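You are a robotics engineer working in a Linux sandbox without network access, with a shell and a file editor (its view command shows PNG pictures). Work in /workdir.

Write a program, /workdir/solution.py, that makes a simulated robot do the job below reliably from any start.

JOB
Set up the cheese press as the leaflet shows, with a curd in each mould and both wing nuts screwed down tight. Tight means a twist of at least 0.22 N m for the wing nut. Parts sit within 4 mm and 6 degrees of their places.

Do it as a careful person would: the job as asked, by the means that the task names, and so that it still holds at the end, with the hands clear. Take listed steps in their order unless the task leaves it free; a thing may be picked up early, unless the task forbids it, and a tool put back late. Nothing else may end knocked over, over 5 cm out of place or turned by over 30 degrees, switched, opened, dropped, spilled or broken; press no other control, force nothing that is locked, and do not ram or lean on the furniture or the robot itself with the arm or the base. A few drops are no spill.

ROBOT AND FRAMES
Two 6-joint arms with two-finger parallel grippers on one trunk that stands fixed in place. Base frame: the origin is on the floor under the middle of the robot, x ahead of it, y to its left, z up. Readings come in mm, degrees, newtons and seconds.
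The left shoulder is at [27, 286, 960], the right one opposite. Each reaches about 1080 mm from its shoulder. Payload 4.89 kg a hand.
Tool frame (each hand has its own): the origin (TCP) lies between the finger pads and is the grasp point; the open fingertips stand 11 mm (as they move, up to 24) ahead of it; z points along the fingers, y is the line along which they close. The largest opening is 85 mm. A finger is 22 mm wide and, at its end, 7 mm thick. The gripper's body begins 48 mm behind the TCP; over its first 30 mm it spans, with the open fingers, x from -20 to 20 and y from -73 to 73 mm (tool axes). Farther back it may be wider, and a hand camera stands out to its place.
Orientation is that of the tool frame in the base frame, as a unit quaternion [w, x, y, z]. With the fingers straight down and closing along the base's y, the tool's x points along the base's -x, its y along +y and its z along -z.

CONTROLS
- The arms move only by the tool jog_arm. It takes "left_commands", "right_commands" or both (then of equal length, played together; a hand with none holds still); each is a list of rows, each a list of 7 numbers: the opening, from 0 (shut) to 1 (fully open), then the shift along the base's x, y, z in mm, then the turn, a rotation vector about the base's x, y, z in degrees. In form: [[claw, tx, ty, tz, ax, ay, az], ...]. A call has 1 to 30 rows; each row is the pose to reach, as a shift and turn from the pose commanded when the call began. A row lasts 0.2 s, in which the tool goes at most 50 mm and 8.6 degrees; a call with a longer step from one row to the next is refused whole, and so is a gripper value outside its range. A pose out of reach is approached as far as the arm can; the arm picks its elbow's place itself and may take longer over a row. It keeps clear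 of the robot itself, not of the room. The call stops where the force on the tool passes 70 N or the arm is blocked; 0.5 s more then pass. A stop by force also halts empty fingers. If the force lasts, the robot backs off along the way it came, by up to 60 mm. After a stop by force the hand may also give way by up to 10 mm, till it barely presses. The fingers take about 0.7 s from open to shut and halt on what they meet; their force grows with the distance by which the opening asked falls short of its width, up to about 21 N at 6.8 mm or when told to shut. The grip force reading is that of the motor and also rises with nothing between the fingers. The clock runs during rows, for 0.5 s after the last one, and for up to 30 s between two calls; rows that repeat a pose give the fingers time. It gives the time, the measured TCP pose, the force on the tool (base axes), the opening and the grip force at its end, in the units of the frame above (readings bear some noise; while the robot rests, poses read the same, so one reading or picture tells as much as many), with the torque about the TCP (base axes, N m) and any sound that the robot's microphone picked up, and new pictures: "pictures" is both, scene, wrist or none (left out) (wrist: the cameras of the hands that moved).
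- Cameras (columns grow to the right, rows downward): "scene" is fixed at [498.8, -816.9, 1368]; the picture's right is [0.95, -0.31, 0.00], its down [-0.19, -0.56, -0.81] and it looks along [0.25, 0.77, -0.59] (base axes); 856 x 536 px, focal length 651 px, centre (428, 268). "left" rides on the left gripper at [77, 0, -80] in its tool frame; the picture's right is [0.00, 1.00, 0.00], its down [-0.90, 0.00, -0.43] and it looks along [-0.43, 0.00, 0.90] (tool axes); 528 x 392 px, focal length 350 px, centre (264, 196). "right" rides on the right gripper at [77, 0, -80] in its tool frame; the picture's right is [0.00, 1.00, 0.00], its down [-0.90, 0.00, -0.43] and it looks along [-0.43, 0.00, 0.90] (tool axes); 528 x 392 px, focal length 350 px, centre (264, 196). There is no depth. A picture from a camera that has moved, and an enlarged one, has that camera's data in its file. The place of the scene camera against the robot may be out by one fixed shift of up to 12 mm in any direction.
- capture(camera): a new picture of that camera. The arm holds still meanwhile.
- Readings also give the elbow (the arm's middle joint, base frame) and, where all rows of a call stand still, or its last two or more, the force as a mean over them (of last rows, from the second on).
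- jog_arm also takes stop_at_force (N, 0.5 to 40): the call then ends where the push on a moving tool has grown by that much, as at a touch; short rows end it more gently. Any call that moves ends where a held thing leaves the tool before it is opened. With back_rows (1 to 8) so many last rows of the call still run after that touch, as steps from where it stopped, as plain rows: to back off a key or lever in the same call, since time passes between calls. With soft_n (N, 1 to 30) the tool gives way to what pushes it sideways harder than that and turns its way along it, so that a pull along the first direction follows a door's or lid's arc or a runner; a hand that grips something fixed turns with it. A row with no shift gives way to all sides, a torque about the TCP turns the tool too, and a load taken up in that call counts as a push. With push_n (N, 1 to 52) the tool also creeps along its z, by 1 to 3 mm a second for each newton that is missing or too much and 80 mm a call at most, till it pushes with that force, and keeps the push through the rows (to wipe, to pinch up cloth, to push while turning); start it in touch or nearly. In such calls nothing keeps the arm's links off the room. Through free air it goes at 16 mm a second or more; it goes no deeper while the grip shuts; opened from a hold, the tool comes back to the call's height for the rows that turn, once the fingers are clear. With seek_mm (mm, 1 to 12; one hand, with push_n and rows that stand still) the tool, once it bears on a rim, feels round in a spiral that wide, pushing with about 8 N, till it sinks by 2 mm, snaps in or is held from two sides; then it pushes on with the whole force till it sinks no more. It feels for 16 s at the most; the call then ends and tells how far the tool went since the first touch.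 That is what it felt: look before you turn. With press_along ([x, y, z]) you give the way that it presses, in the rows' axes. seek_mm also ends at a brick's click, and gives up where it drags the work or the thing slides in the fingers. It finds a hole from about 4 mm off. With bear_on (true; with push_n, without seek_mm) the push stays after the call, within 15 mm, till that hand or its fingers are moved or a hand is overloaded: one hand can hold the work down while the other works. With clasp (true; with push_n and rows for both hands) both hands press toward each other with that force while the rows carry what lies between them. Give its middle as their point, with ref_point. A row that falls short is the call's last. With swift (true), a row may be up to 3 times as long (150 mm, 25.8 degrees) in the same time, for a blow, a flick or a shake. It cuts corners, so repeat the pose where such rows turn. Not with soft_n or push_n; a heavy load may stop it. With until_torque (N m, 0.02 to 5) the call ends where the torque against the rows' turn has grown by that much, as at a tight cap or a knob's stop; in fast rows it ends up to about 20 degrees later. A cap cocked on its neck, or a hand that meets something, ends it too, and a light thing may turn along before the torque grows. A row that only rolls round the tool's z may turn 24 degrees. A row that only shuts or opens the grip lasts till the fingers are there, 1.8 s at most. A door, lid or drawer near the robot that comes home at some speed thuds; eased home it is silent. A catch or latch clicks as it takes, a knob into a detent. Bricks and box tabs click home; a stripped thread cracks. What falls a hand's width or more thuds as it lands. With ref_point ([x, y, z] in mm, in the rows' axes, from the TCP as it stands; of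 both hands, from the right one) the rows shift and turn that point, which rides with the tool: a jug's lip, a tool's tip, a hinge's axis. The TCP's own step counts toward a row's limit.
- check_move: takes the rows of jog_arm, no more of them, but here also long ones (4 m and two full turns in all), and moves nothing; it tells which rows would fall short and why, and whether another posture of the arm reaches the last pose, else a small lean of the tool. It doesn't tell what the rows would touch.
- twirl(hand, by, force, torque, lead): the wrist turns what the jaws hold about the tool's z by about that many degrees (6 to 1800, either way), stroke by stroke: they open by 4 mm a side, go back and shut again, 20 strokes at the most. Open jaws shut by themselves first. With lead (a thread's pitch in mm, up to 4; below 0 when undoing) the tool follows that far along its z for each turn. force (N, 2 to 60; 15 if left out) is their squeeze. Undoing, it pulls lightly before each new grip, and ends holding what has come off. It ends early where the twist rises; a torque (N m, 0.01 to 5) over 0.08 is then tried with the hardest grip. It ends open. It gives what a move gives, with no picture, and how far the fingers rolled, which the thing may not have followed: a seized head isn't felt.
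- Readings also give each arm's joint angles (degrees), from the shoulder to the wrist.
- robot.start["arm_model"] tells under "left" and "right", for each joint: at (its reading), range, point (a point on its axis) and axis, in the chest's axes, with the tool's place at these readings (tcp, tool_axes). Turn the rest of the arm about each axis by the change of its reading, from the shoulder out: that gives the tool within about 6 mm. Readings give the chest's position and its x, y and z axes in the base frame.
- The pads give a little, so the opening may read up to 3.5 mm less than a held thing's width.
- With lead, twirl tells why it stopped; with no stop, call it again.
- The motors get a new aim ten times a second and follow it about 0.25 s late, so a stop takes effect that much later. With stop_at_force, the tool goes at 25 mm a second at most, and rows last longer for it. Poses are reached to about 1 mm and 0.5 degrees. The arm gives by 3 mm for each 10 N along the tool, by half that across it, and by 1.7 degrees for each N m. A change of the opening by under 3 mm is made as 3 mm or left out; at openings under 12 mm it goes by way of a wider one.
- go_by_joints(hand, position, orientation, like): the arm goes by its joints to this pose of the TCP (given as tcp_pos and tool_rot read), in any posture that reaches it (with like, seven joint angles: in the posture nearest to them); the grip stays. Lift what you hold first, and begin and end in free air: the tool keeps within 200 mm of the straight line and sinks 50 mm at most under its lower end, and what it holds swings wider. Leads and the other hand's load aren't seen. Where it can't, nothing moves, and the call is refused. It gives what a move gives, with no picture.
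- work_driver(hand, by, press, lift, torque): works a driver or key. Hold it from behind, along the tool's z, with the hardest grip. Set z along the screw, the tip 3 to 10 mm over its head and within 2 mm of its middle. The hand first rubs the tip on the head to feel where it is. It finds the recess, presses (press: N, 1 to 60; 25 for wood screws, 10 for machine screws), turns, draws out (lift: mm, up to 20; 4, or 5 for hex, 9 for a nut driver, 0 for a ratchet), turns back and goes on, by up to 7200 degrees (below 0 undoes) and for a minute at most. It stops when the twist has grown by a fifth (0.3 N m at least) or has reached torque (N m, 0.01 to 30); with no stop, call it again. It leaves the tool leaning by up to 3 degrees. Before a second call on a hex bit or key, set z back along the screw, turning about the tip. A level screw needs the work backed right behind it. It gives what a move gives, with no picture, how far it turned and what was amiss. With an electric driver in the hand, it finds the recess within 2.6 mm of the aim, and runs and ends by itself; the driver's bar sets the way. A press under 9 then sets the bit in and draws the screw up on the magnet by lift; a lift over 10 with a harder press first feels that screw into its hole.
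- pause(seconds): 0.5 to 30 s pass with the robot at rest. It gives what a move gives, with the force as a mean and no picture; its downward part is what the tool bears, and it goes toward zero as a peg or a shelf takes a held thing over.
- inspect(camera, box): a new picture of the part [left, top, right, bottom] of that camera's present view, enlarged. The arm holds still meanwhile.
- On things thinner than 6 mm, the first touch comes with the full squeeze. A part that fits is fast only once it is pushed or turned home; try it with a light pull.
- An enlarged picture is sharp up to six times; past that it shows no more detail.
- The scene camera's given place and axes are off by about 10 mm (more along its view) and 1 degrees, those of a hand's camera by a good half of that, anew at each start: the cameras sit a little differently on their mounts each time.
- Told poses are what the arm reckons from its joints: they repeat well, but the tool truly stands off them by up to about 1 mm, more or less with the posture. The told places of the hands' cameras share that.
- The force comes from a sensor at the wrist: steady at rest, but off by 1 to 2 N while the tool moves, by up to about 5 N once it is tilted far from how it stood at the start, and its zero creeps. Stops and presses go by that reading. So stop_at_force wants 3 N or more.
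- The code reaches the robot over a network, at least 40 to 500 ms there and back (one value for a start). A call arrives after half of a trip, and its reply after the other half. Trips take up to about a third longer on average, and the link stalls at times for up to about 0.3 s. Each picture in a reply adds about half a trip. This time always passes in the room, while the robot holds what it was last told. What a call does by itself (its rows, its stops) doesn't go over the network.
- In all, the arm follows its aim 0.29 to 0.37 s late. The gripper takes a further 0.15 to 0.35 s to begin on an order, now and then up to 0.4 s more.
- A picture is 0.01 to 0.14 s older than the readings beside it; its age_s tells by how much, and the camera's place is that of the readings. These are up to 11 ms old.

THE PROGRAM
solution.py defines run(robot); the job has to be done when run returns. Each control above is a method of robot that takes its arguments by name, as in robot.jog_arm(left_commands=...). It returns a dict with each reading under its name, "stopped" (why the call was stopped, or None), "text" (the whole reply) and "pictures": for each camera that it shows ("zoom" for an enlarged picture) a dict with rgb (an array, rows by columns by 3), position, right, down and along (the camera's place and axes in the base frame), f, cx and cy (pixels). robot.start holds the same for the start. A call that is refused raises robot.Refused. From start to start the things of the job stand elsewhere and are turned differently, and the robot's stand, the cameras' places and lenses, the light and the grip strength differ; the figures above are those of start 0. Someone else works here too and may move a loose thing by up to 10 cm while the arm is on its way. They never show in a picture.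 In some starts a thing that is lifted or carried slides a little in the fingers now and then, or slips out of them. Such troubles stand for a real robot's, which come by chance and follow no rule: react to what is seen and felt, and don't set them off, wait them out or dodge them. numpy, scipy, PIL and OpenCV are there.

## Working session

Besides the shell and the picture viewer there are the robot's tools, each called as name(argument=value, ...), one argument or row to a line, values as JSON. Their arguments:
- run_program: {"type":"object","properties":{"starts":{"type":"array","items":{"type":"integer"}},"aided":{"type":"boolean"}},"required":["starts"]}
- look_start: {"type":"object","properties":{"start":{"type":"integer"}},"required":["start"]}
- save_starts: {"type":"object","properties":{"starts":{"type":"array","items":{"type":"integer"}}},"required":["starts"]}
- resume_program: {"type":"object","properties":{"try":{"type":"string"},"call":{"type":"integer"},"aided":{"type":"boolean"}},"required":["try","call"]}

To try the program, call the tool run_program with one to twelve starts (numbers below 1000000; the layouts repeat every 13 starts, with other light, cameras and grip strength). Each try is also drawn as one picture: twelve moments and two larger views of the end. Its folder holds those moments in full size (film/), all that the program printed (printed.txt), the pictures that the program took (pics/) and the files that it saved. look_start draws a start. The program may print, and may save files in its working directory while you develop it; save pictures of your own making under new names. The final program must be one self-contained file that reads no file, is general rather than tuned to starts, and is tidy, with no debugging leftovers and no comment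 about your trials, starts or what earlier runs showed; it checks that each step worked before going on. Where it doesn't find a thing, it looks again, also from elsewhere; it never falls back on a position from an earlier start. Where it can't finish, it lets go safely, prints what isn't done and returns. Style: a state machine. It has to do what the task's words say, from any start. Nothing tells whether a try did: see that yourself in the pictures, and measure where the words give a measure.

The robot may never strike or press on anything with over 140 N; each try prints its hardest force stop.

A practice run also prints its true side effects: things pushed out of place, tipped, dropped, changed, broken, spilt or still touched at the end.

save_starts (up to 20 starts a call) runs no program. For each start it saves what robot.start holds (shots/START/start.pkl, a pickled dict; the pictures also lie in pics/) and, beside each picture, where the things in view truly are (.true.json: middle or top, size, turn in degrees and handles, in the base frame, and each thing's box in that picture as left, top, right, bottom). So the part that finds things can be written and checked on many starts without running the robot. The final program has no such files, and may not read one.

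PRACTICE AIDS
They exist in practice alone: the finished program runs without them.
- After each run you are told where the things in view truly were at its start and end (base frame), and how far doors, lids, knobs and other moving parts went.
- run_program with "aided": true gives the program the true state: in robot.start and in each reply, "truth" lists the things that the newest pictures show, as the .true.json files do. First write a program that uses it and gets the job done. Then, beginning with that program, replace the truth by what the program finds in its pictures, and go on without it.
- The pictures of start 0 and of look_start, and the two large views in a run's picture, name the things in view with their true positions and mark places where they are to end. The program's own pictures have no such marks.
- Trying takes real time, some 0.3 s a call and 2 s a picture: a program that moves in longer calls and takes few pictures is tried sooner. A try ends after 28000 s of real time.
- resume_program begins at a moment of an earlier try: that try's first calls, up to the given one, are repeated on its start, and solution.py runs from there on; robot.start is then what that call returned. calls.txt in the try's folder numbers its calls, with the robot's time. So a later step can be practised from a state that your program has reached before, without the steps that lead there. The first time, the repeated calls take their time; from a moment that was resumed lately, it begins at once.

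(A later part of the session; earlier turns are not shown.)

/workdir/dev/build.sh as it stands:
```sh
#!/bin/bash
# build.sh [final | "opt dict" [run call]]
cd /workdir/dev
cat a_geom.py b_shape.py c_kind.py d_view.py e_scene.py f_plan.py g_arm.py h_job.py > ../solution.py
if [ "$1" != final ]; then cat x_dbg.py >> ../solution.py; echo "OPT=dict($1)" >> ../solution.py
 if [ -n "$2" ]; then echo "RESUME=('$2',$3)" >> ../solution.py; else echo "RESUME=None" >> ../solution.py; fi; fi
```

```bash
cd /workdir/runs; grep -vE 'search (base|red|wing)|fit#|feel|fingers' 028_start26/log.txt | cut -c1-165 | sed -n 44,125p
```

```text
[450 953s] SET_ASIDE spring [ 688.  -288.8  775.5]
[452 960s]    held#29 spring 0.71 [-0.4 -0.1  0.2] [-0.1  0.5 -0.1] | 0.72 [-8.5  0.2 16.5] [ 0.  17.4  0. ] ERR [ 0.4 -0.2 -1.1] tilt 179
[455 966s] CHECK_SET_DOWN spring [ 674.7 -293.1  756.6]
[457 969s] LOCATE spring [ 673.7 -293.7  754.5]
[461 975s]    pin#32 spring 0.69/0.69 moved [-0.3 -0.6 -0.6] 0.0 tilt 0.0 z -2.1 ERR [-1.6 -1.3 -3.1] tilt 180
[461 975s] TAKE spring [ 673.4 -294.3  753.9]
[461 975s]    grasp right lean 0 cost 0.0 [ 673.4 -294.3  774.9] 19.4 33.4 0 release lean 0 [ 715.7 -190.   909. ]
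[466 986s] CARRY spring [ 675.3 -293.6  754.2]
[467 986s]    held#35 spring 0.74 [ 0.   0.  -0.2] [-0.   0.7 -0. ] | 0.66 [ 3.7 -0.2 -6.3] [ -0.2 -13.8  -0. ] ERR [ 0.2 -0.7 -2.8] tilt 180
[468 992s] FIT_IN spring [ 675.2 -293.7  779.2]
[470 992s]    held#37 spring 0.78 [ 0.   0.  -0.2] [ 0.   0.3 -0. ] | 0.77 [ 1.6  0.  -2.9] [-0.1  1.   0. ] ERR [ 1.1 -0.5 -3.1] tilt 179
[470 992s]    post#38 0.92 74 [0.4 0.1 0. ] [0.4 0.2]
[474 1002s] CHECK_FITTED spring [ 715.8 -189.9  888. ]
[475 1002s] LOCATE red bar [ 904.9 -349.2  755.9]
[479 1010s]    pin#41 red bar 0.84/0.85 moved [0.4 0.  0.2] 0.1 tilt 0.0 z 8.4 ERR [-0.7 -0.2 -0.9] tilt 0
[479 1010s] TAKE red bar [ 905.3 -349.2  756.1]
[479 1010s]    grasp right lean 0 cost 0.0 [ 906.  -373.1  773.1] 26.0 40.0 0 release lean 0 [768.3 -88.9 926.7]
[484 1022s] CARRY red bar [ 905.4 -349.2  756.1]
[485 1022s]    held#44 red bar 0.88 [ 0.1  0.  -0.5] [-0.   0.3  0.1] | 0.91 [ 0.3  0.  -1.5] [ 0.  -0.1  0.1] ERR [ 0.   0.9 -0.6] tilt 0
[487 1030s] FIT_IN red bar [ 905.  -349.1  781.4]
[489 1030s]    held#46 red bar 0.87 [-0.  -0.  -0.1] [-0.  -0.1  0.1] | 0.85 [ 1.2 -0.1 -0.7] [-0.  -0.5  0.1] ERR [-0.4  0.4 -1.3] tilt 0
[489 1030s]    post#47 0.88 58 [ 0.2 -0.1  0. ] [0.4 0.2]
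[494 1041s] CHECK_FITTED red bar [ 757.3 -109.8  909.7]
[495 1041s] CHECK_AGAIN red bar [ 757.3 -109.8  909.7]
[499 1048s]    pin#50 red bar 0.87/0.89 moved [-0.3 -0.1 -0.8] 0.0 tilt 0.0 z 161.2 ERR [-0.   0.1 -1.1] tilt 0
[499 1048s] LOCATE wing nut [ 755.2 -377.9  749.9]
[503 1058s]    pin#53 wing nut 0.75/0.79 moved [-0.1  0.2  0.6] 2.8 tilt 88.3 z 8.4 ERR [-0.9  0.3 -0.5] tilt 90
[503 1058s] TAKE wing nut [ 755.1 -377.7  750.5]
[503 1058s]    grasp right lean 2 cost 4.3 [ 747.1 -384.5  772.8] 24.0 38.0 3 release lean 2 [ 702.5 -312.8  774.1]
[503 1058s]    grasp right lean 25 cost 3.3 [ 745.9 -369.   767.5] 42.5 56.5 wing tips release lean 63 [ 707.  -320.   765.2]
[503 1058s] TIP_OVER wing nut [ 755.1 -377.7  750.5]
[510 1078s] LOOK_NEARBY wing nut [ 751.1 -375.4  749.5]
[516 1089s] LOCATE wing nut [ 688.7 -403.   750.5]
[520 1099s]    pin#57 wing nut 0.80/0.81 moved [-0.2 -0.  -0.2] 3.1 tilt 91.0 z 8.8 ERR [-0.5 -0.  -0.7] tilt 90
[520 1099s] TAKE wing nut [ 688.5 -403.   750.3]
[520 1099s]    grasp right lean 2 cost 4.3 [ 690.4 -413.8  772.4] 24.0 38.0 6 release lean 2 [ 684.2 -294.4  774.1]
[520 1099s]    grasp right lean 45 cost 6.2 [ 707.9 -402.5  766.2] 42.5 56.5 wing tips release lean 43 [ 696.3 -316.2  772. ]
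[520 1099s] TIP_OVER wing nut [ 688.5 -403.   750.3]
[526 1116s] LOOK_NEARBY wing nut [ 693.5 -404.4  749.5]
[533 1131s] LOCATE wing nut [ 750.2 -376.2  749.3]
[537 1141s]    pin#61 wing nut 0.81/0.82 moved [-0.2  0.2 -0.6] 0.8 tilt 119.7 z 12.9 ERR [ 0.  -0.  -1.3] tilt 120
[537 1141s] TAKE wing nut [ 750.  -376.   748.7]
[537 1141s]    grasp right lean 35 cost 5.9 [ 743.3 -367.7  767.3] 42.5 56.5 wing tips release lean 61 [ 713.6 -318.3  765.2]
[543 1156s] STAND_UP wing nut [ 750.  -376.   748.9]
[546 1165s] CHECK_SET_DOWN wing nut [ 701.1 -303.1  757.3]
[548 1168s] LOCATE wing nut [ 705.1 -308.2  753.6]
[552 1175s]    pin#66 wing nut 0.65/0.74 moved [ 0.3  0.2 -0.7] 0.4 tilt 0.0 z -0.7 ERR [-0.6  1.  -1.2] tilt 0
[552 1175s] TAKE wing nut [ 705.4 -308.   752.8]
[552 1175s]    grasp right lean 0 cost 0.0 [ 705.4 -308.   771.3] 42.0 56.0 0 release lean 0 [798.9 -30.  954.1]
[557 1190s] CARRY wing nut [ 705.3 -308.2  752.9]
[558 1190s]    held#69 wing nut 0.84 [ 0.   0.2 -0.3] [ 0.4 -1.3  0.7] | 0.83 [-0.5  0.2  0.3] [ 0.6 -1.2  1. ] ERR [-0.5 -0.1 -0.3] tilt 1
[560 1200s] FIT_IN wing nut [ 705.5 -308.1  777.7]
[562 1200s]    held#71 wing nut 0.88 [ 0.1  0.1 -0.4] [ 0.  -1.8  0.5] | 0.79 [-1.   0.1  1. ] [-0.4  1.3  0.4] ERR [-0.6  0.3 -0.5] tilt 2
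[562 1200s]    post#72 0.93 42 [ 0.  -0.3 -0. ] [0.4 0.2]
[566 1208s] CHECK_FITTED wing nut [799.2 -29.9 935.6]
[567 1208s] LOCATE wing nut [ 693.7 -405.   749.1]
[571 1216s]    pin#75 wing nut 0.80/0.81 moved [-0.1 -0.  -0.1] 0.8 tilt 120.3 z 13.3 ERR [-0.4 -0.1 -1. ] tilt 120
[571 1216s] TAKE wing nut [ 693.6 -405.1  749. ]
[571 1216s]    grasp right lean 40 cost 6.4 [ 706.2 -403.2  766.8] 42.5 56.5 wing tips release lean 48 [ 694.9 -425.2  769.9]
[577 1231s] STAND_UP wing nut [ 693.7 -405.1  749.1]
[580 1240s] CHECK_SET_DOWN wing nut [ 689.8 -409.5  758.4]
[582 1244s] LOCATE wing nut [ 691.6 -416.1  753.6]
[586 1249s]    pin#80 wing nut 0.70/0.76 moved [-0.1 -0.  -0.3] 1.0 tilt 0.0 z -0.3 ERR [-0.5 -0.1 -0.7] tilt 0
[586 1249s] TAKE wing nut [ 691.5 -416.1  753.3]
[586 1249s]    grasp right lean 0 cost 0.0 [ 691.5 -416.1  771.8] 42.0 56.0 0 release lean 0 [ 715.6 -189.1  954.1]
[591 1262s] CARRY wing nut [ 691.5 -416.1  753.3]
[592 1262s]    held#83 wing nut 0.82 [ 0.   0.1 -0.5] [ 0.8 -1.8  0.2] | 0.82 [-0.3  0.1  0. ] [ 1.  -1.6  0.5] ERR [0.2 0.9 0. ] tilt 0
[593 1269s] FIT_IN wing nut [ 691.2 -416.1  779. ]
[595 1269s]    held#85 wing nut 0.82 [-0.  -0.  -0.6] [ 0.3  0.  -0.4] | 0.65 [-3.2 -0.1  4. ] [ 0.7  1.3 -0.1] ERR [-0.1 -0.  -0.7] tilt 2
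[595 1269s]    post#86 0.98 42 [ 0.1 -0.2 -0. ] [0.2 0.4]
[599 1277s] CHECK_FITTED wing nut [ 715.9 -189.6  935.6]
[600 1277s] FINISH  
[601 1281s] ** Not done: a wing nut is not tight; a wing nut is not tight.
```

```bash
cd /workdir/dev; ./build.sh "bad=24"
```

```text
(no output)
```

run_program(
  starts=[32,34,36,37,38,39,40,41,42,43,44,48],
  aided=true,
)

```text
start 32: the program ran to its end; ended at 1333 s after 621 calls; force stops 0; side effects: none; picture: runs/029_start32/film.png
truly, at the start (base frame, mm): cheese press base middle [807.0, -90.0, 839.0], turned 2.0 degrees; whey pan middle [1001.0, 90.0, 748.0], turned 89.0 degrees; cheese mould middle [856.0, 148.0, 771.0], turned 178.0 degrees; fresh curd middle [828.0, 77.0, 766.0], turned 92.0 degrees; press follower middle [828.0, 221.0, 761.0], turned -62.0 degrees; press spring middle [734.0, -375.0, 757.0], turned 45.0 degrees; cheese mould middle [637.0, 243.0, 755.0], turned 87.0 degrees; fresh curd middle [648.0, 80.0, 751.0], turned 91.0 degrees; press follower middle [912.0, 309.0, 761.0], turned -169.0 degrees; press spring middle [807.0, -276.0, 757.0], turned 82.0 degrees; wooden press bar middle [865.0, -315.0, 758.0], turned -90.0 degrees; red top bar middle [945.0, -315.0, 757.0], turned -90.0 degrees; wing nut middle [994.0, -288.0, 751.0], turned 32.0 degrees; wing nut middle [790.0, -400.0, 751.0], turned 23.0 degrees
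truly, at the end (base frame, mm): cheese press base middle [749.0, -104.0, 839.0], turned -88.0 degrees; whey pan middle [748.0, -104.0, 778.0], turned 92.0 degrees; cheese mould middle [750.0, -135.0, 803.0], turned -59.0 degrees; press follower middle [750.0, -136.0, 841.0], turned 15.0 degrees; press spring middle [752.0, -193.0, 889.0], turned 135.0 degrees; cheese mould middle [748.0, -72.0, 803.0], turned -121.0 degrees; press follower middle [748.0, -71.0, 841.0], turned 12.0 degrees; press spring middle [746.0, -16.0, 889.0], turned -81.0 degrees; wooden press bar middle [749.0, -104.0, 867.0], turned 92.0 degrees; red top bar middle [750.0, -104.0, 910.0], turned 92.0 degrees; wing nut middle [745.0, -14.0, 928.0], turned 2.0 degrees; wing nut middle [752.0, -194.0, 928.0], turned 69.0 degrees
placed 13 tight 2 troubles 0 reviews 0 losses 1 drags 1 failed 1 handlings 22 real 2023

start 34: the program ran to its end; ended at 1268 s after 606 calls; force stops 0; side effects: none; picture: runs/029_start34/film.png
truly, at the start (base frame, mm): cheese press base middle [821.0, -1.0, 839.0], turned 3.0 degrees; whey pan middle [900.0, 202.0, 750.0], turned -90.0 degrees; cheese mould middle [651.0, 40.0, 771.0], turned -136.0 degrees; fresh curd middle [785.0, 131.0, 766.0], turned 92.0 degrees; press follower middle [733.0, 341.0, 761.0], turned -124.0 degrees; press spring middle [967.0, -324.0, 740.0], turned -89.0 degrees; cheese mould middle [671.0, 129.0, 771.0], turned 53.0 degrees; fresh curd middle [655.0, 215.0, 766.0], turned -43.0 degrees; press follower middle [912.0, 318.0, 761.0], turned 151.0 degrees; press spring middle [762.0, -293.0, 757.0], turned -55.0 degrees; wooden press bar middle [812.0, -272.0, 758.0], turned -90.0 degrees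; red top bar middle [892.0, -272.0, 757.0], turned -90.0 degrees; wing nut middle [684.0, -348.0, 751.0], turned -31.0 degrees; wing nut middle [670.0, -272.0, 751.0], turned -82.0 degrees
truly, at the end (base frame, mm): cheese press base middle [744.0, -77.0, 839.0], turned -120.0 degrees; whey pan middle [744.0, -78.0, 778.0], turned -120.0 degrees; cheese mould middle [728.0, -105.0, 803.0], turned 59.0 degrees; press follower middle [728.0, -105.0, 841.0], turned -130.0 degrees; press spring middle [699.0, -154.0, 889.0], turned -165.0 degrees; cheese mould middle [759.0, -50.0, 803.0], turned 53.0 degrees; press follower middle [759.0, -50.0, 841.0], turned 177.0 degrees; press spring middle [788.0, 0.0, 889.0], turned -26.0 degrees; wooden press bar middle [744.0, -77.0, 867.0], turned -120.0 degrees; red top bar middle [744.0, -77.0, 910.0], turned 60.0 degrees; wing nut middle [699.0, -155.0, 928.0], turned 148.0 degrees; wing nut middle [789.0, 1.0, 927.0], turned 48.0 degrees
placed 13 tight 2 troubles 0 reviews 0 losses 0 drags 0 failed 0 handlings 20 real 2057

start 36: the program ran to its end; ended at 1318 s after 601 calls; force stops 0; side effects: none; picture: runs/029_start36/film.png
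truly, at the start (base frame, mm): cheese press base middle [827.0, 36.0, 839.0], turned 19.0 degrees; whey pan middle [908.0, 425.0, 748.0], turned 92.0 degrees; cheese mould middle [737.0, 380.0, 771.0], turned -94.0 degrees; fresh curd middle [799.0, 203.0, 766.0], turned 124.0 degrees; press follower middle [705.0, 308.0, 761.0], turned 86.0 degrees; press spring middle [818.0, -268.0, 757.0], turned 151.0 degrees; cheese mould middle [717.0, 209.0, 771.0], turned -109.0 degrees; fresh curd middle [801.0, 276.0, 766.0], turned -145.0 degrees; press follower middle [986.0, 423.0, 756.0], turned 98.0 degrees; press spring middle [908.0, -290.0, 757.0], turned 180.0 degrees; wooden press bar middle [865.0, -215.0, 758.0], turned -90.0 degrees; red top bar middle [945.0, -215.0, 757.0], turned -90.0 degrees; wing nut middle [726.0, -209.0, 751.0], turned 121.0 degrees; wing nut middle [740.0, -296.0, 751.0], turned 56.0 degrees; blue work board middle [845.0, 40.0, 740.0], turned -90.0 degrees
truly, at the end (base frame, mm): cheese press base middle [745.0, -19.0, 839.0], turned -90.0 degrees; whey pan middle [745.0, -20.0, 778.0], turned 90.0 degrees; cheese mould middle [746.0, 11.0, 803.0], turned -20.0 degrees; press follower middle [747.0, -52.0, 841.0], turned -139.0 degrees; press spring middle [746.0, 70.0, 889.0], turned 134.0 degrees; cheese mould middle [746.0, -52.0, 803.0], turned -154.0 degrees; press follower middle [746.0, 10.0, 841.0], turned 61.0 degrees; press spring middle [746.0, -107.0, 889.0], turned 150.0 degrees; wooden press bar middle [746.0, -19.0, 867.0], turned -90.0 degrees; red top bar middle [745.0, -19.0, 910.0], turned -90.0 degrees; wing nut middle [745.0, 71.0, 928.0], turned 135.0 degrees; wing nut middle [745.0, -109.0, 927.0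], turned -24.0 degrees
placed 13 tight 2 troubles 0 reviews 0 losses 1 drags 0 failed 0 handlings 20 real 2062

start 37: the program ran to its end; ended at 1425 s after 625 calls; force stops 0; side effects: none; picture: runs/029_start37/film.png
truly, at the start (base frame, mm): cheese press base middle [792.0, -68.0, 839.0], turned -90.0 degrees; whey pan middle [915.0, 84.0, 750.0], turned 75.0 degrees; cheese mould middle [648.0, 150.0, 771.0], turned -173.0 degrees; fresh curd middle [692.0, 37.0, 766.0], turned 94.0 degrees; press follower middle [688.0, 263.0, 761.0], turned -163.0 degrees; press spring middle [768.0, -259.0, 757.0], turned -37.0 degrees; cheese mould middle [766.0, 248.0, 771.0], turned 130.0 degrees; fresh curd middle [677.0, -37.0, 766.0], turned -142.0 degrees; press follower middle [858.0, 344.0, 749.0], turned 89.0 degrees; press spring middle [714.0, -399.0, 757.0], turned -90.0 degrees; wooden press bar middle [813.0, -323.0, 758.0], turned -90.0 degrees; red top bar middle [893.0, -322.0, 757.0], turned -90.0 degrees; wing nut middle [958.0, -293.0, 739.0], turned 162.0 degrees; wing nut middle [711.0, -347.0, 751.0], turned -64.0 degrees
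truly, at the end (base frame, mm): cheese press base middle [793.0, -69.0, 839.0], turned -90.0 degrees; whey pan middle [792.0, -68.0, 778.0], turned -90.0 degrees; cheese mould middle [792.0, -99.0, 803.0], turned 128.0 degrees; press follower middle [792.0, -99.0, 841.0], turned 33.0 degrees; cheese mould middle [792.0, -37.0, 803.0], turned 145.0 degrees; press follower middle [792.0, -37.0, 841.0], turned -136.0 degrees; press spring middle [793.0, -157.0, 889.0], turned 120.0 degrees; wooden press bar middle [793.0, -69.0, 867.0], turned -90.0 degrees; red top bar middle [794.0, -68.0, 910.0], turned -90.0 degrees; wing nut middle [792.0, 21.0, 928.0], turned -76.0 degrees; wing nut middle [793.0, -159.0, 928.0], turned 163.0 degrees
placed 13 tight 2 troubles 1 reviews 1 losses 0 drags 1 failed 0 handlings 20 real 2209

start 38: the program ran to its end; ended at 1345 s after 587 calls; force stops 0; side effects: none; picture: runs/029_start38/film.png
truly, at the start (base frame, mm): cheese press base middle [812.0, -106.0, 839.0], turned 178.0 degrees; whey pan middle [920.0, 83.0, 750.0], turned 92.0 degrees; cheese mould middle [633.0, 198.0, 755.0], turned 94.0 degrees; fresh curd middle [834.0, 47.0, 766.0], turned 27.0 degrees; press follower middle [699.0, 39.0, 761.0], turned -162.0 degrees; press spring middle [817.0, -285.0, 757.0], turned 96.0 degrees; cheese mould middle [821.0, 215.0, 771.0], turned -51.0 degrees; fresh curd middle [811.0, 339.0, 751.0], turned 2.0 degrees; press follower middle [950.0, 263.0, 761.0], turned 81.0 degrees; press spring middle [747.0, -328.0, 757.0], turned -120.0 degrees; wooden press bar middle [875.0, -333.0, 758.0], turned -88.0 degrees; red top bar middle [955.0, -331.0, 757.0], turned -88.0 degrees; wing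 nut middle [807.0, -329.0, 751.0], turned -177.0 degrees; wing nut middle [800.0, -371.0, 751.0], turned 38.0 degrees
truly, at the end (base frame, mm): cheese press base middle [751.0, -127.0, 839.0], turned 92.0 degrees; whey pan middle [751.0, -127.0, 778.0], turned 93.0 degrees; cheese mould middle [751.0, -96.0, 803.0], turned -2.0 degrees; press follower middle [753.0, -158.0, 841.0], turned 170.0 degrees; cheese mould middle [752.0, -158.0, 803.0], turned 27.0 degrees; press follower middle [751.0, -97.0, 841.0], turned 23.0 degrees; press spring middle [755.0, -215.0, 889.0], turned -41.0 degrees; wooden press bar middle [751.0, -127.0, 867.0], turned 93.0 degrees; red top bar middle [751.0, -127.0, 910.0], turned 93.0 degrees; wing nut middle [747.0, -37.0, 927.0], turned 138.0 degrees; wing nut middle [755.0, -217.0, 928.0], turned -111.0 degrees
placed 13 tight 2 troubles 0 reviews 0 losses 0 drags 0 failed 0 handlings 19 real 2150

start 39: the program ran to its end; ended at 1348 s after 598 calls; force stops 0; side effects: none; picture: runs/029_start39/film.png
truly, at the start (base frame, mm): cheese press base middle [823.0, -83.0, 839.0], turned -164.0 degrees; whey pan middle [896.0, 125.0, 750.0], turned -88.0 degrees; cheese mould middle [696.0, 168.0, 771.0], turned 144.0 degrees; fresh curd middle [703.0, 61.0, 766.0], turned 173.0 degrees; press follower middle [780.0, 248.0, 761.0], turned 16.0 degrees; press spring middle [702.0, -288.0, 757.0], turned 72.0 degrees; cheese mould middle [806.0, 131.0, 771.0], turned 131.0 degrees; fresh curd middle [710.0, 252.0, 766.0], turned 100.0 degrees; press follower middle [906.0, 273.0, 761.0], turned 161.0 degrees; press spring middle [950.0, -280.0, 757.0], turned 129.0 degrees; wooden press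 bar middle [826.0, -352.0, 758.0], turned -88.0 degrees; red top bar middle [906.0, -349.0, 757.0], turned -88.0 degrees; wing nut middle [690.0, -407.0, 751.0], turned 97.0 degrees; wing nut middle [753.0, -380.0, 751.0], turned -142.0 degrees
truly, at the end (base frame, mm): cheese press base middle [762.0, -111.0, 839.0], turned -119.0 degrees; whey pan middle [761.0, -110.0, 778.0], turned -119.0 degrees; cheese mould middle [777.0, -83.0, 803.0], turned 23.0 degrees; press follower middle [746.0, -137.0, 841.0], turned -67.0 degrees; press spring middle [805.0, -34.0, 889.0], turned 88.0 degrees; cheese mould middle [746.0, -138.0, 803.0], turned -64.0 degrees; press follower middle [777.0, -83.0, 841.0], turned 117.0 degrees; press spring middle [719.0, -188.0, 889.0], turned -111.0 degrees; wooden press bar middle [762.0, -111.0, 867.0], turned 61.0 degrees; red top bar middle [762.0, -111.0, 910.0], turned -120.0 degrees; wing nut middle [717.0, -189.0, 928.0], turned 65.0 degrees; wing nut middle [806.0, -32.0, 927.0], turned 78.0 degrees
placed 13 tight 2 troubles 1 reviews 1 losses 0 drags 0 failed 0 handlings 19 real 2105

start 40: the program ran to its end; ended at 1694 s after 805 calls; force stops 0; side effects: none; picture: runs/029_start40/film.png
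truly, at the start (base frame, mm): cheese press base middle [867.0, -133.0, 839.0], turned -16.0 degrees; whey pan middle [1022.0, 151.0, 750.0], turned -59.0 degrees; cheese mould middle [886.0, 104.0, 771.0], turned -88.0 degrees; fresh curd middle [821.0, 5.0, 766.0], turned 28.0 degrees; press follower middle [756.0, 178.0, 761.0], turned 179.0 degrees; press spring middle [868.0, -441.0, 757.0], turned 79.0 degrees; cheese mould middle [793.0, 279.0, 766.0], turned 109.0 degrees; fresh curd middle [870.0, 225.0, 766.0], turned -71.0 degrees; press follower middle [962.0, 279.0, 755.0], turned 89.0 degrees; press spring middle [774.0, -291.0, 757.0], turned -128.0 degrees; wooden press bar middle [915.0, -365.0, 758.0], turned -90.0 degrees; red top bar middle [995.0, -365.0, 757.0], turned -90.0 degrees; wing nut middle [782.0, -416.0, 751.0], turned -118.0 degrees; wing nut middle [815.0, -329.0, 751.0], turned -85.0 degrees; blue work board middle [895.0, -110.0, 740.0], turned -90.0 degrees
truly, at the end (base frame, mm): cheese press base middle [790.0, -93.0, 839.0], turned 92.0 degrees; whey pan middle [790.0, -93.0, 778.0], turned -88.0 degrees; cheese mould middle [792.0, -124.0, 803.0], turned -26.0 degrees; press follower middle [792.0, -123.0, 841.0], turned -75.0 degrees; press spring middle [793.0, -182.0, 889.0], turned 168.0 degrees; cheese mould middle [790.0, -62.0, 803.0], turned -115.0 degrees; press follower middle [790.0, -62.0, 841.0], turned 47.0 degrees; press spring middle [786.0, -4.0, 888.0], turned 117.0 degrees; wooden press bar middle [790.0, -93.0, 867.0], turned -88.0 degrees; red top bar middle [789.0, -94.0, 909.0], turned 92.0 degrees; wing nut middle [793.0, -183.0, 928.0], turned 68.0 degrees; wing nut middle [787.0, -3.0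, 927.0], turned -111.0 degrees
placed 13 tight 2 troubles 3 reviews 3 losses 0 drags 0 failed 0 handlings 26 real 2369

start 41: the program ran to its end; ended at 1365 s after 654 calls; force stops 0; side effects: none; picture: runs/029_start41/film.png
truly, at the start (base frame, mm): cheese press base middle [777.0, 43.0, 839.0], turned -148.0 degrees; whey pan middle [951.0, 321.0, 749.0], turned 166.0 degrees; cheese mould middle [809.0, 221.0, 771.0], turned -89.0 degrees; fresh curd middle [690.0, 204.0, 766.0], turned 165.0 degrees; press follower middle [716.0, 374.0, 761.0], turned 101.0 degrees; press spring middle [672.0, -115.0, 757.0], turned -102.0 degrees; cheese mould middle [731.0, 297.0, 771.0], turned -68.0 degrees; fresh curd middle [652.0, 353.0, 766.0], turned -81.0 degrees; press follower middle [851.0, 429.0, 756.0], turned 52.0 degrees; press spring middle [710.0, -205.0, 757.0], turned -68.0 degrees; wooden press bar middle [820.0, -209.0, 758.0], turned -89.0 degrees; red top bar middle [900.0, -208.0, 757.0], turned -89.0 degrees; wing nut middle [756.0, -213.0, 751.0], turned -99.0 degrees; wing nut middle [676.0, -280.0, 751.0], turned -166.0 degrees; blue work board middle [797.0, 45.0, 740.0], turned -89.0 degrees
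truly, at the end (base frame, mm): cheese press base middle [759.0, 36.0, 839.0], turned 123.0 degrees; whey pan middle [759.0, 36.0, 778.0], turned -57.0 degrees; cheese mould middle [776.0, 10.0, 803.0], turned -9.0 degrees; press follower middle [776.0, 11.0, 841.0], turned -155.0 degrees; press spring middle [710.0, 110.0, 889.0], turned -114.0 degrees; cheese mould middle [742.0, 61.0, 803.0], turned -39.0 degrees; press follower middle [741.0, 60.0, 841.0], turned -106.0 degrees; wooden press bar middle [758.0, 35.0, 867.0], turned 122.0 degrees; red top bar middle [758.0, 36.0, 910.0], turned -58.0 degrees; wing nut middle [710.0, 111.0, 928.0], turned 92.0 degrees; wing nut middle [807.0, -40.0, 928.0], turned 0.0 degrees
placed 13 tight 2 troubles 1 reviews 0 losses 0 drags 0 failed 0 handlings 20 real 2196

start 42: the program ran to its end; ended at 1528 s after 733 calls; force stops 0; side effects: none; picture: runs/029_start42/film.png
truly, at the start (base frame, mm): cheese press base middle [836.0, 60.0, 839.0], turned -173.0 degrees; whey pan middle [950.0, 260.0, 750.0], turned -90.0 degrees; cheese mould middle [738.0, 397.0, 771.0], turned 116.0 degrees; fresh curd middle [770.0, 205.0, 766.0], turned -90.0 degrees; press follower middle [810.0, 425.0, 756.0], turned -90.0 degrees; press spring middle [757.0, -273.0, 757.0], turned 21.0 degrees; cheese mould middle [635.0, 304.0, 755.0], turned -89.0 degrees; fresh curd middle [845.0, 219.0, 766.0], turned -10.0 degrees; press follower middle [1007.0, 408.0, 757.0], turned -163.0 degrees; press spring middle [993.0, -145.0, 757.0], turned 90.0 degrees; wooden press bar middle [865.0, -215.0, 758.0], turned -90.0 degrees; red top bar middle [945.0, -215.0, 757.0], turned -90.0 degrees; wing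 nut middle [718.0, -109.0, 751.0], turned -159.0 degrees; wing nut middle [726.0, -174.0, 751.0], turned -125.0 degrees
truly, at the end (base frame, mm): cheese press base middle [806.0, 7.0, 839.0], turned 120.0 degrees; whey pan middle [806.0, 8.0, 778.0], turned 120.0 degrees; cheese mould middle [822.0, -20.0, 803.0], turned -64.0 degrees; press follower middle [821.0, -19.0, 841.0], turned 173.0 degrees; press spring middle [761.0, 84.0, 888.0], turned -113.0 degrees; cheese mould middle [790.0, 34.0, 803.0], turned 97.0 degrees; press follower middle [790.0, 34.0, 841.0], turned 133.0 degrees; press spring middle [851.0, -69.0, 889.0], turned 106.0 degrees; wooden press bar middle [807.0, 7.0, 867.0], turned 120.0 degrees; red top bar middle [807.0, 7.0, 910.0], turned 121.0 degrees; wing nut middle [761.0, 85.0, 927.0], turned -66.0 degrees; wing nut middle [851.0, -70.0, 928.0], turned -74.0 degrees
placed 13 tight 2 troubles 2 reviews 2 losses 0 drags 0 failed 0 handlings 24 real 2341

start 43: the program ran to its end; ended at 1599 s after 635 calls; force stops 0; side effects: none; picture: runs/029_start43/film.png
truly, at the start (base frame, mm): cheese press base middle [847.0, 2.0, 839.0], turned 180.0 degrees; whey pan middle [990.0, 345.0, 750.0], turned -37.0 degrees; cheese mould middle [703.0, 119.0, 771.0], turned 18.0 degrees; fresh curd middle [770.0, 155.0, 766.0], turned -90.0 degrees; press follower middle [682.0, 215.0, 756.0], turned -66.0 degrees; press spring middle [806.0, -247.0, 757.0], turned 154.0 degrees; cheese mould middle [730.0, 336.0, 771.0], turned 38.0 degrees; fresh curd middle [852.0, 261.0, 766.0], turned -5.0 degrees; press follower middle [879.0, 352.0, 761.0], turned 149.0 degrees; press spring middle [1021.0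, -193.0, 740.0], turned 90.0 degrees; wooden press bar middle [865.0, -265.0, 758.0], turned -90.0 degrees; red top bar middle [945.0, -265.0, 757.0], turned -90.0 degrees; wing nut middle [777.0, -191.0, 751.0], turned 57.0 degrees; wing nut middle [727.0, -276.0, 751.0], turned -67.0 degrees; blue work board middle [845.0, -10.0, 740.0], turned -90.0 degrees
truly, at the end (base frame, mm): cheese press base middle [758.0, -41.0, 839.0], turned 91.0 degrees; whey pan middle [758.0, -41.0, 778.0], turned -89.0 degrees; cheese mould middle [757.0, -74.0, 803.0], turned -40.0 degrees; press follower middle [757.0, -10.0, 841.0], turned -166.0 degrees; cheese mould middle [757.0, -10.0, 803.0], turned 83.0 degrees; press follower middle [757.0, -75.0, 841.0], turned -106.0 degrees; wooden press bar middle [758.0, -41.0, 867.0], turned 91.0 degrees; red top bar middle [757.0, -41.0, 910.0], turned -89.0 degrees; wing nut middle [756.0, 49.0, 927.0], turned -60.0 degrees; wing nut middle [760.0, -131.0, 928.0], turned -160.0 degrees
placed 13 tight 2 troubles 0 reviews 0 losses 1 drags 0 failed 0 handlings 20 real 2601

start 44: the program ran to its end; ended at 2029 s after 769 calls; force stops 0; side effects: none; picture: runs/029_start44/film.png
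truly, at the start (base frame, mm): cheese press base middle [731.0, -3.0, 839.0], turned -8.0 degrees; whey pan middle [927.0, 149.0, 750.0], turned -63.0 degrees; cheese mould middle [585.0, 177.0, 755.0], turned -89.0 degrees; fresh curd middle [720.0, 155.0, 766.0], turned -90.0 degrees; press follower middle [792.0, 169.0, 761.0], turned 159.0 degrees; press spring middle [735.0, -160.0, 757.0], turned -54.0 degrees; cheese mould middle [686.0, 305.0, 771.0], turned -177.0 degrees; fresh curd middle [720.0, 235.0, 766.0], turned -90.0 degrees; press follower middle [829.0, 404.0, 749.0], turned -143.0 degrees; press spring middle [672.0, -200.0, 757.0], turned -76.0 degrees; wooden press bar middle [815.0, -265.0, 758.0], turned -90.0 degrees; red top bar middle [895.0, -265.0, 757.0], turned -90.0 degrees; wing nut middle [955.0, -184.0, 740.0], turned -176.0 degrees; wing nut middle [743.0, -226.0, 751.0], turned -49.0 degrees; blue work board middle [795.0, -10.0, 740.0], turned -90.0 degrees
truly, at the end (base frame, mm): cheese press base middle [719.0, -10.0, 839.0], turned 87.0 degrees; whey pan middle [719.0, -10.0, 778.0], turned -92.0 degrees; cheese mould middle [720.0, 22.0, 803.0], turned -95.0 degrees; press follower middle [718.0, -41.0, 841.0], turned -139.0 degrees; press spring middle [723.0, 79.0, 889.0], turned 78.0 degrees; cheese mould middle [718.0, -41.0, 803.0], turned 0.0 degrees; press follower middle [721.0, 22.0, 841.0], turned 124.0 degrees; press spring middle [715.0, -98.0, 889.0], turned -34.0 degrees; wooden press bar middle [718.0, -10.0, 867.0], turned 87.0 degrees; red top bar middle [718.0, -9.0, 910.0], turned -92.0 degrees; wing nut middle [1017.0, -201.0, 738.0], turned 50.0 degrees; wing nut middle [723.0, 80.0, 935.0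], turned 87.0 degrees
placed 12 tight 0 troubles 4 reviews 4 losses 0 drags 17 failed 0 handlings 37 real 1991

start 48: the program ran to its end; ended at 2625 s after 1252 calls; force stops 0; side effects: none; picture: runs/029_start48/film.png
truly, at the start (base frame, mm): cheese press base middle [824.0, -40.0, 839.0], turned -6.0 degrees; whey pan middle [937.0, 263.0, 750.0], turned 118.0 degrees; cheese mould middle [657.0, 251.0, 771.0], turned 97.0 degrees; fresh curd middle [757.0, 79.0, 766.0], turned -17.0 degrees; press follower middle [800.0, 142.0, 761.0], turned 0.0 degrees; press spring middle [943.0, -215.0, 757.0], turned 80.0 degrees; cheese mould middle [739.0, 269.0, 771.0], turned -141.0 degrees; fresh curd middle [595.0, 55.0, 751.0], turned -87.0 degrees; press follower middle [820.0, 270.0, 761.0], turned -78.0 degrees; press spring middle [976.0, -377.0, 740.0], turned -94.0 degrees; wooden press bar middle [815.0, -315.0, 758.0], turned -90.0 degrees; red top bar middle [895.0, -315.0, 757.0], turned -90.0 degrees; wing nut middle [752.0, -352.0, 751.0], turned 92.0 degrees; wing nut middle [762.0, -294.0, 751.0], turned 106.0 degrees; blue work board middle [795.0, -60.0, 740.0], turned -90.0 degrees
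truly, at the end (base frame, mm): cheese press base middle [658.0, -180.0, 839.0], turned 158.0 degrees; whey pan middle [659.0, -181.0, 778.0], turned 158.0 degrees; cheese mould middle [689.0, -193.0, 803.0], turned -134.0 degrees; press follower middle [690.0, -193.0, 841.0], turned 89.0 degrees; press spring middle [575.0, -146.0, 888.0], turned -96.0 degrees; cheese mould middle [630.0, -170.0, 803.0], turned 134.0 degrees; press follower middle [631.0, -170.0, 841.0], turned 20.0 degrees; press spring middle [742.0, -214.0, 889.0], turned 37.0 degrees; wooden press bar middle [659.0, -180.0, 867.0], turned 159.0 degrees; red top bar middle [658.0, -179.0, 910.0], turned -22.0 degrees; wing nut middle [575.0, -147.0, 927.0], turned 156.0 degrees; wing nut middle [742.0, -213.0, 928.0], turned 25.0 degrees
placed 12 tight 0 troubles 2 reviews 14 losses 3 drags 0 failed 0 handlings 28 real 3367
```

```bash
cd /workdir/runs; grep -vE 'search (base|red|wood|pan|mould|curd|foll|spring)|fingers' 029_start44/log.txt | awk '/LOCATE wing/{f=1} f' | grep -vE 'fit#|post#' | cut -c1-150 | sed -n 1,100p
```

```text
[438 1122s] LOCATE wing nut [ 741.  -222.8  750.1]
[442 1133s]    pin#140 wing nut 0.82/0.85 moved [ 0.2 -0.   0.7] 1.3 tilt 89.8 z 9.3 ERR [ 0.2  0.2 -0.2] tilt 90
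[442 1133s] TAKE wing nut [ 741.2 -222.8  750.8]
[442 1133s]    grasp right lean 0 cost 4.0 [ 748.  -230.7  773.1] 24.0 38.0 3 release lean 2 [ 693.9 -252.3  773.9]
[442 1133s]    grasp right lean 25 cost 3.3 [ 733.1 -232.6  767.3] 42.5 56.5 wing tips release lean 63 [ 703.7 -256.4  765. ]
[442 1133s] TIP_OVER wing nut [ 741.2 -222.8  750.8]
[446 1151s]    feel left None [-0.1 -0.3  1.7]
[447 1154s]    feel left 1.1 [-0.2 -0.1  1.9]
[448 1156s] LOOK_NEARBY wing nut [ 739.  -227.4  749.3]
[454 1169s]    search wing nut 1 T 3s [('0.75', [739.0, -229.0, 750.0], 120)]
[454 1169s] LOCATE wing nut [ 955.1 -184.5  739. ]
[458 1180s]    pin#144 wing nut 0.78/0.82 moved [0.6 0.  0.1] 0.8 tilt 88.6 z -2.6 ERR [-0.4 -0.4 -0.9] tilt 88
[458 1180s] TAKE wing nut [ 955.6 -184.4  739.1]
[458 1180s] DRAG wing nut [ 955.6 -184.4  739.1]
[458 1180s]    grasp right lean 8 cost 5.2 [ 962.7 -166.2  761.7] 24.0 38.0 3 release lean 8 [ 878.7 -119.1  773.7]
[460 1189s]    feel left None [0.4 0.1 0.3]
[461 1193s]    feel left 4.5 [0.  0.3 1.2]
[464 1199s] LOOK_NEARBY wing nut [ 980.4 -159.7  739.1]
[471 1215s]    search wing nut 1 T 2s [('0.75', [981.0, -162.0, 738.0], 91)]
[471 1215s] LOCATE wing nut [ 980.9 -161.9  738.5]
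[475 1225s]    pin#146 wing nut 0.74/0.81 moved [-0.   0.   0.1] 0.7 tilt 90.0 z -2.8 ERR [-0.2  0.1 -0.4] tilt 90
[475 1225s] TAKE wing nut [ 980.8 -161.9  738.6]
[475 1225s]    grasp right lean 10 cost 5.1 [ 967.1 -162.7  760.6] 24.0 38.0 3 release lean 8 [ 878.7 -119.1  773.7]
[478 1234s]    feel left None [ 0.1 -0.4  1. ]
[480 1238s] CARRY wing nut [ 980.8 -161.9  738.7]
[481 1238s]    held#149 wing nut 0.80 [ 0.   0.5 -0.2] [-0.8 -0.2 -2.2] | 0.56 [ 0.2  0.1 -3. ] [ 0.4 15.9  0.2] ERR [-0.3  0.  -0.5] tilt 89
[481 1238s] SET_ASIDE wing nut [ 980.7 -161.   763.5]
[482 1240s]    stop: stopped in row 4 (right hand): the held thing left the tool; the commanded pose is now the [0.9, -0.6, 0.5] w 0.0 
[482 1240s] ** Trouble: the right hand did not arrive (stopped in row 4 (right hand): the held thing left the tool; the commanded pose is now the meas
[482 1240s] RECOVER wing nut [ 980.7 -161.   763.5]
[484 1244s] REVIEW wing nut [ 977.8 -159.2  793.9]
[516 1308s]    search wing nut 2  2s [('0.65', [739.0, -228.0, 749.0], 120), ('0.63', [1016.0, -201.0, 737.0], 119)]
[516 1308s] LOCATE wing nut [ 738.8 -228.2  749.4]
[520 1327s]    pin#152 wing nut 0.67/0.85 moved [ 0.3 -0.4  0.1] 0.9 tilt 120.6 z 14.2 ERR [ 0.1  0.4 -0.5] tilt 120
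[520 1327s] TAKE wing nut [ 739.1 -228.6  749.5]
[520 1327s]    grasp right lean 25 cost 3.2 [ 733.1 -233.7  767.3] 42.5 56.5 wing tips release lean 64 [ 703.5 -256.4  764.8]
[523 1340s]    feel left None [ 0.1 -0.7  0.4]
[524 1342s]    feel left 3.4 [ 0.4 -0.2  1. ]
[526 1345s] STAND_UP wing nut [ 739.  -228.4  749.5]
[529 1355s] CHECK_SET_DOWN wing nut [ 692.1 -242.6  757. ]
[531 1359s] LOCATE wing nut [ 702.8 -250.1  753.3]
[535 1367s]    pin#157 wing nut 0.71/0.78 moved [-0.  -0.4  0.3] 0.2 tilt 0.0 z 0.3 ERR [-0.2 -0.5 -0.4] tilt 0
[535 1367s] TAKE wing nut [ 702.8 -250.5  753.6]
[535 1367s]    grasp right lean 0 cost 0.0 [ 702.8 -250.5  772.1] 42.0 56.0 0 release lean 0 [723.5  80.  953.8]
[538 1379s]    feel left None [-0.2 -0.1  1.1]
[540 1383s] CARRY wing nut [ 702.7 -250.6  753.5]
[541 1383s]    held#160 wing nut 0.86 [ 0.   0.2 -0.4] [ 0.4 -1.5  0.7] | 0.85 [-0.4  0.2  0.2] [ 0.4 -1.4  0.9] ERR [-0.1 -0.2 -0.5] tilt 0
[543 1393s] FIT_IN wing nut [ 702.9 -250.2  778.5]
[545 1393s]    held#162 wing nut 0.88 [ 0.1  0.1 -0.4] [ 0.1 -2.   0.4] | 0.87 [-0.2  0.1 -0. ] [-0.1 -1.8  0.3] ERR [-0.1 -0.1 -0.1] tilt 2
[547 1400s]    feel left None [-0.6 -0.1  5.2]
[549 1403s] CHECK_FITTED wing nut [723.4  79.8 935.3]
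[550 1403s] LOCATE wing nut [1016.2 -200.9  737.1]
[554 1412s]    pin#166 wing nut 0.81/0.82 moved [ 0.3 -0.3  0.3] 1.4 tilt 120.5 z 2.0 ERR [-0.6 -0.2 -0.6] tilt 120
[554 1412s] TAKE wing nut [1016.4 -201.2  737.4]
[554 1412s] DRAG wing nut [1016.4 -201.2  737.4]
[554 1412s]    grasp right lean 20 cost 4.8 [1000.2 -224.1  755.1] 42.5 56.5 wing tips release lean 51 [ 697.2 -348.7  768.4]
[556 1421s]    feel left None [0.1 0.  0. ]
[557 1424s]    feel left None [ 0.4 -0.4  0.5]
[558 1426s] LOOK_NEARBY wing nut [1016.4 -201.2  737.4]
[564 1438s]    search wing nut 1 T 3s [('0.74', [1016.0, -201.0, 737.0], 120)]
[564 1438s] LOCATE wing nut [1016.4 -201.1  737.3]
[568 1450s]    pin#168 wing nut 0.73/0.77 moved [-0.1  0.1 -0.1] 0.8 tilt 120.6 z 1.9 ERR [-0.8 -0.1 -0.7] tilt 120
[568 1450s] TAKE wing nut [1016.2 -201.1  737.3]
[568 1450s] DRAG wing nut [1016.2 -201.1  737.3]
[568 1450s]    grasp right lean 20 cost 5.4 [1000.  -223.9  755.1] 42.5 56.5 wing tips release lean 51 [ 697.2 -288.9  768.5]
[570 1460s]    feel left None [ 0.2 -0.2  0.2]
[571 1464s]    feel left None [ 0.3 -0.2  0.8]
[572 1466s] LOOK_NEARBY wing nut [1016.2 -201.1  737.3]
[578 1478s]    search wing nut 1 T 3s [('0.75', [1016.0, -201.0, 737.0], 120)]
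[578 1478s] LOCATE wing nut [1016.4 -200.8  737. ]
[582 1490s]    pin#170 wing nut 0.74/0.78 moved [-0.2 -0.4  0.7] 0.8 tilt 120.6 z 2.2 ERR [-0.8 -0.1 -0.4] tilt 120
[582 1490s] TAKE wing nut [1016.2 -201.1  737.6]
[582 1490s] DRAG wing nut [1016.2 -201.1  737.6]
[582 1490s]    grasp right lean 20 cost 4.6 [1000.  -223.9  755.1] 42.5 56.5 wing tips release lean 51 [ 697.1 -288.9  768.2]
[584 1500s]    feel left None [ 0.5 -0.2  0.7]
[585 1504s]    feel left None [ 0.7 -0.5  0.8]
[586 1505s] LOOK_NEARBY wing nut [1016.2 -201.1  737.6]
[592 1518s]    search wing nut 1 T 3s [('0.73', [1017.0, -201.0, 737.0], 121)]
[592 1518s] LOCATE wing nut [1016.7 -200.9  737. ]
[596 1530s]    pin#172 wing nut 0.75/0.78 moved [-0.2 -0.4  0.3] 1.1 tilt 120.7 z 1.9 ERR [-0.5 -0.2 -0.8] tilt 120
[596 1530s] TAKE wing nut [1016.5 -201.2  737.2]
[596 1530s] DRAG wing nut [1016.5 -201.2  737.2]
[596 1530s]    grasp right lean 20 cost 5.3 [1000.3 -224.   755.1] 42.5 56.5 wing tips release lean 51 [ 697.2 -348.9  768.5]
[598 1540s]    feel left None [ 0.6 -0.1  0.4]
[599 1544s]    feel left None [ 0.4 -0.4  0.2]
[600 1545s] LOOK_NEARBY wing nut [1016.5 -201.2  737.2]
[606 1557s]    search wing nut 1 T 3s [('0.75', [1016.0, -201.0, 737.0], 120)]
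[606 1557s] LOCATE wing nut [1016.5 -200.9  737.1]
[610 1569s]    pin#174 wing nut 0.74/0.78 moved [-0.2 -0.1  0.5] 0.9 tilt 120.6 z 2.2 ERR [-0.7 -0.  -0.4] tilt 120
[610 1569s] TAKE wing nut [1016.3 -201.   737.6]
[610 1569s] DRAG wing nut [1016.3 -201.   737.6]
[610 1569s]    grasp right lean 20 cost 4.6 [1000.  -223.8  755.1] 42.5 56.5 wing tips release lean 51 [ 697.1 -348.8  768.2]
[612 1579s]    feel left None [ 0.3 -0.6  0.4]
[613 1583s]    feel left None [ 0.6 -0.7  0.4]
[614 1584s] LOOK_NEARBY wing nut [1016.3 -201.   737.6]
[620 1597s]    search wing nut 1 T 4s [('0.73', [1017.0, -201.0, 737.0], 120)]
[620 1597s] LOCATE wing nut [1016.5 -201.1  737.1]
[624 1609s]    pin#176 wing nut 0.75/0.78 moved [-0.1 -0.   0.5] 0.5 tilt 120.5 z 2.3 ERR [-0.6 -0.1 -0.4] tilt 120
[624 1609s] TAKE wing nut [1016.4 -201.1  737.6]
[624 1609s] DRAG wing nut [1016.4 -201.1  737.6]
```

```bash
cd /workdir/runs; grep -nE '\*\*|stop:|HOLD_BASE|DOUBT|REVIEW' 029_start48/log.txt | cut -c1-170 | head -50
```

```text
41:[73 183s] ** The pan stuck 3.9 mm over its seat.
45:[79 189s] ** The pan stuck 5.0 mm over its seat.
308:[359 799s] ** The red bar stuck 31.8 mm over its seat.
312:[363 803s] ** Trouble: the press is not where it was
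320:[373 828s] REVIEW red bar [694.8 184.6 745.3]
395:[480 1070s] ** The wing nut is not where it was.
473:[566 1253s] ** The wing nut stuck 11.8 mm over its seat.
478:[572 1261s] ** The wing nut stuck 9.6 mm over its seat.
483:[578 1268s] ** The wing nut stuck 11.7 mm over its seat.
488:[584 1275s] ** The wing nut stuck 11.0 mm over its seat.
496:[593 1284s] ** The wing nut stuck 12.6 mm over its seat.
534:[633 1364s] ** The wing nut stuck 10.4 mm over its seat.
542:[642 1375s] HOLD_BASE  
599:[793 1676s]    stop: stopped in row 5 (right hand): the torque grew by the amount asked; the commanded pose is  [1.3, 1.7, -0.4] w 22.3 
604:[802 1694s] DOUBT_NUT wing nut [ 707.8 -202.7  925.7]
608:[810 1714s] ** The wing nut does not sit right.
619:[821 1740s]    stop: stopped in row 20 (right hand): the held thing left the tool; the commanded pose is now th [1.0, -0.1, 0.5] w 30.4 
620:[821 1740s] ** Trouble: the right hand did not arrive (stopped in row 20 (right hand): the held thing left the tool; the commanded pose is now the measured one)
627:[828 1749s] ** The wing nut is not where it was.
630:[835 1766s] REVIEW wing nut [ 710.2 -200.1  933. ]
635:[867 1822s] REVIEW  
640:[899 1888s] REVIEW  
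645:[931 1952s] REVIEW  
650:[963 2018s] REVIEW  
655:[995 2083s] REVIEW  
660:[1027 2147s] REVIEW  
665:[1059 2213s] REVIEW  
670:[1091 2279s] REVIEW  
675:[1123 2345s] REVIEW  
680:[1155 2414s] REVIEW  
685:[1187 2480s] REVIEW  
690:[1219 2545s] REVIEW  
696:[1252 2625s] ** Not done: a wing nut is not fitted; a wing nut is not tight; a wing nut is not tight.
```

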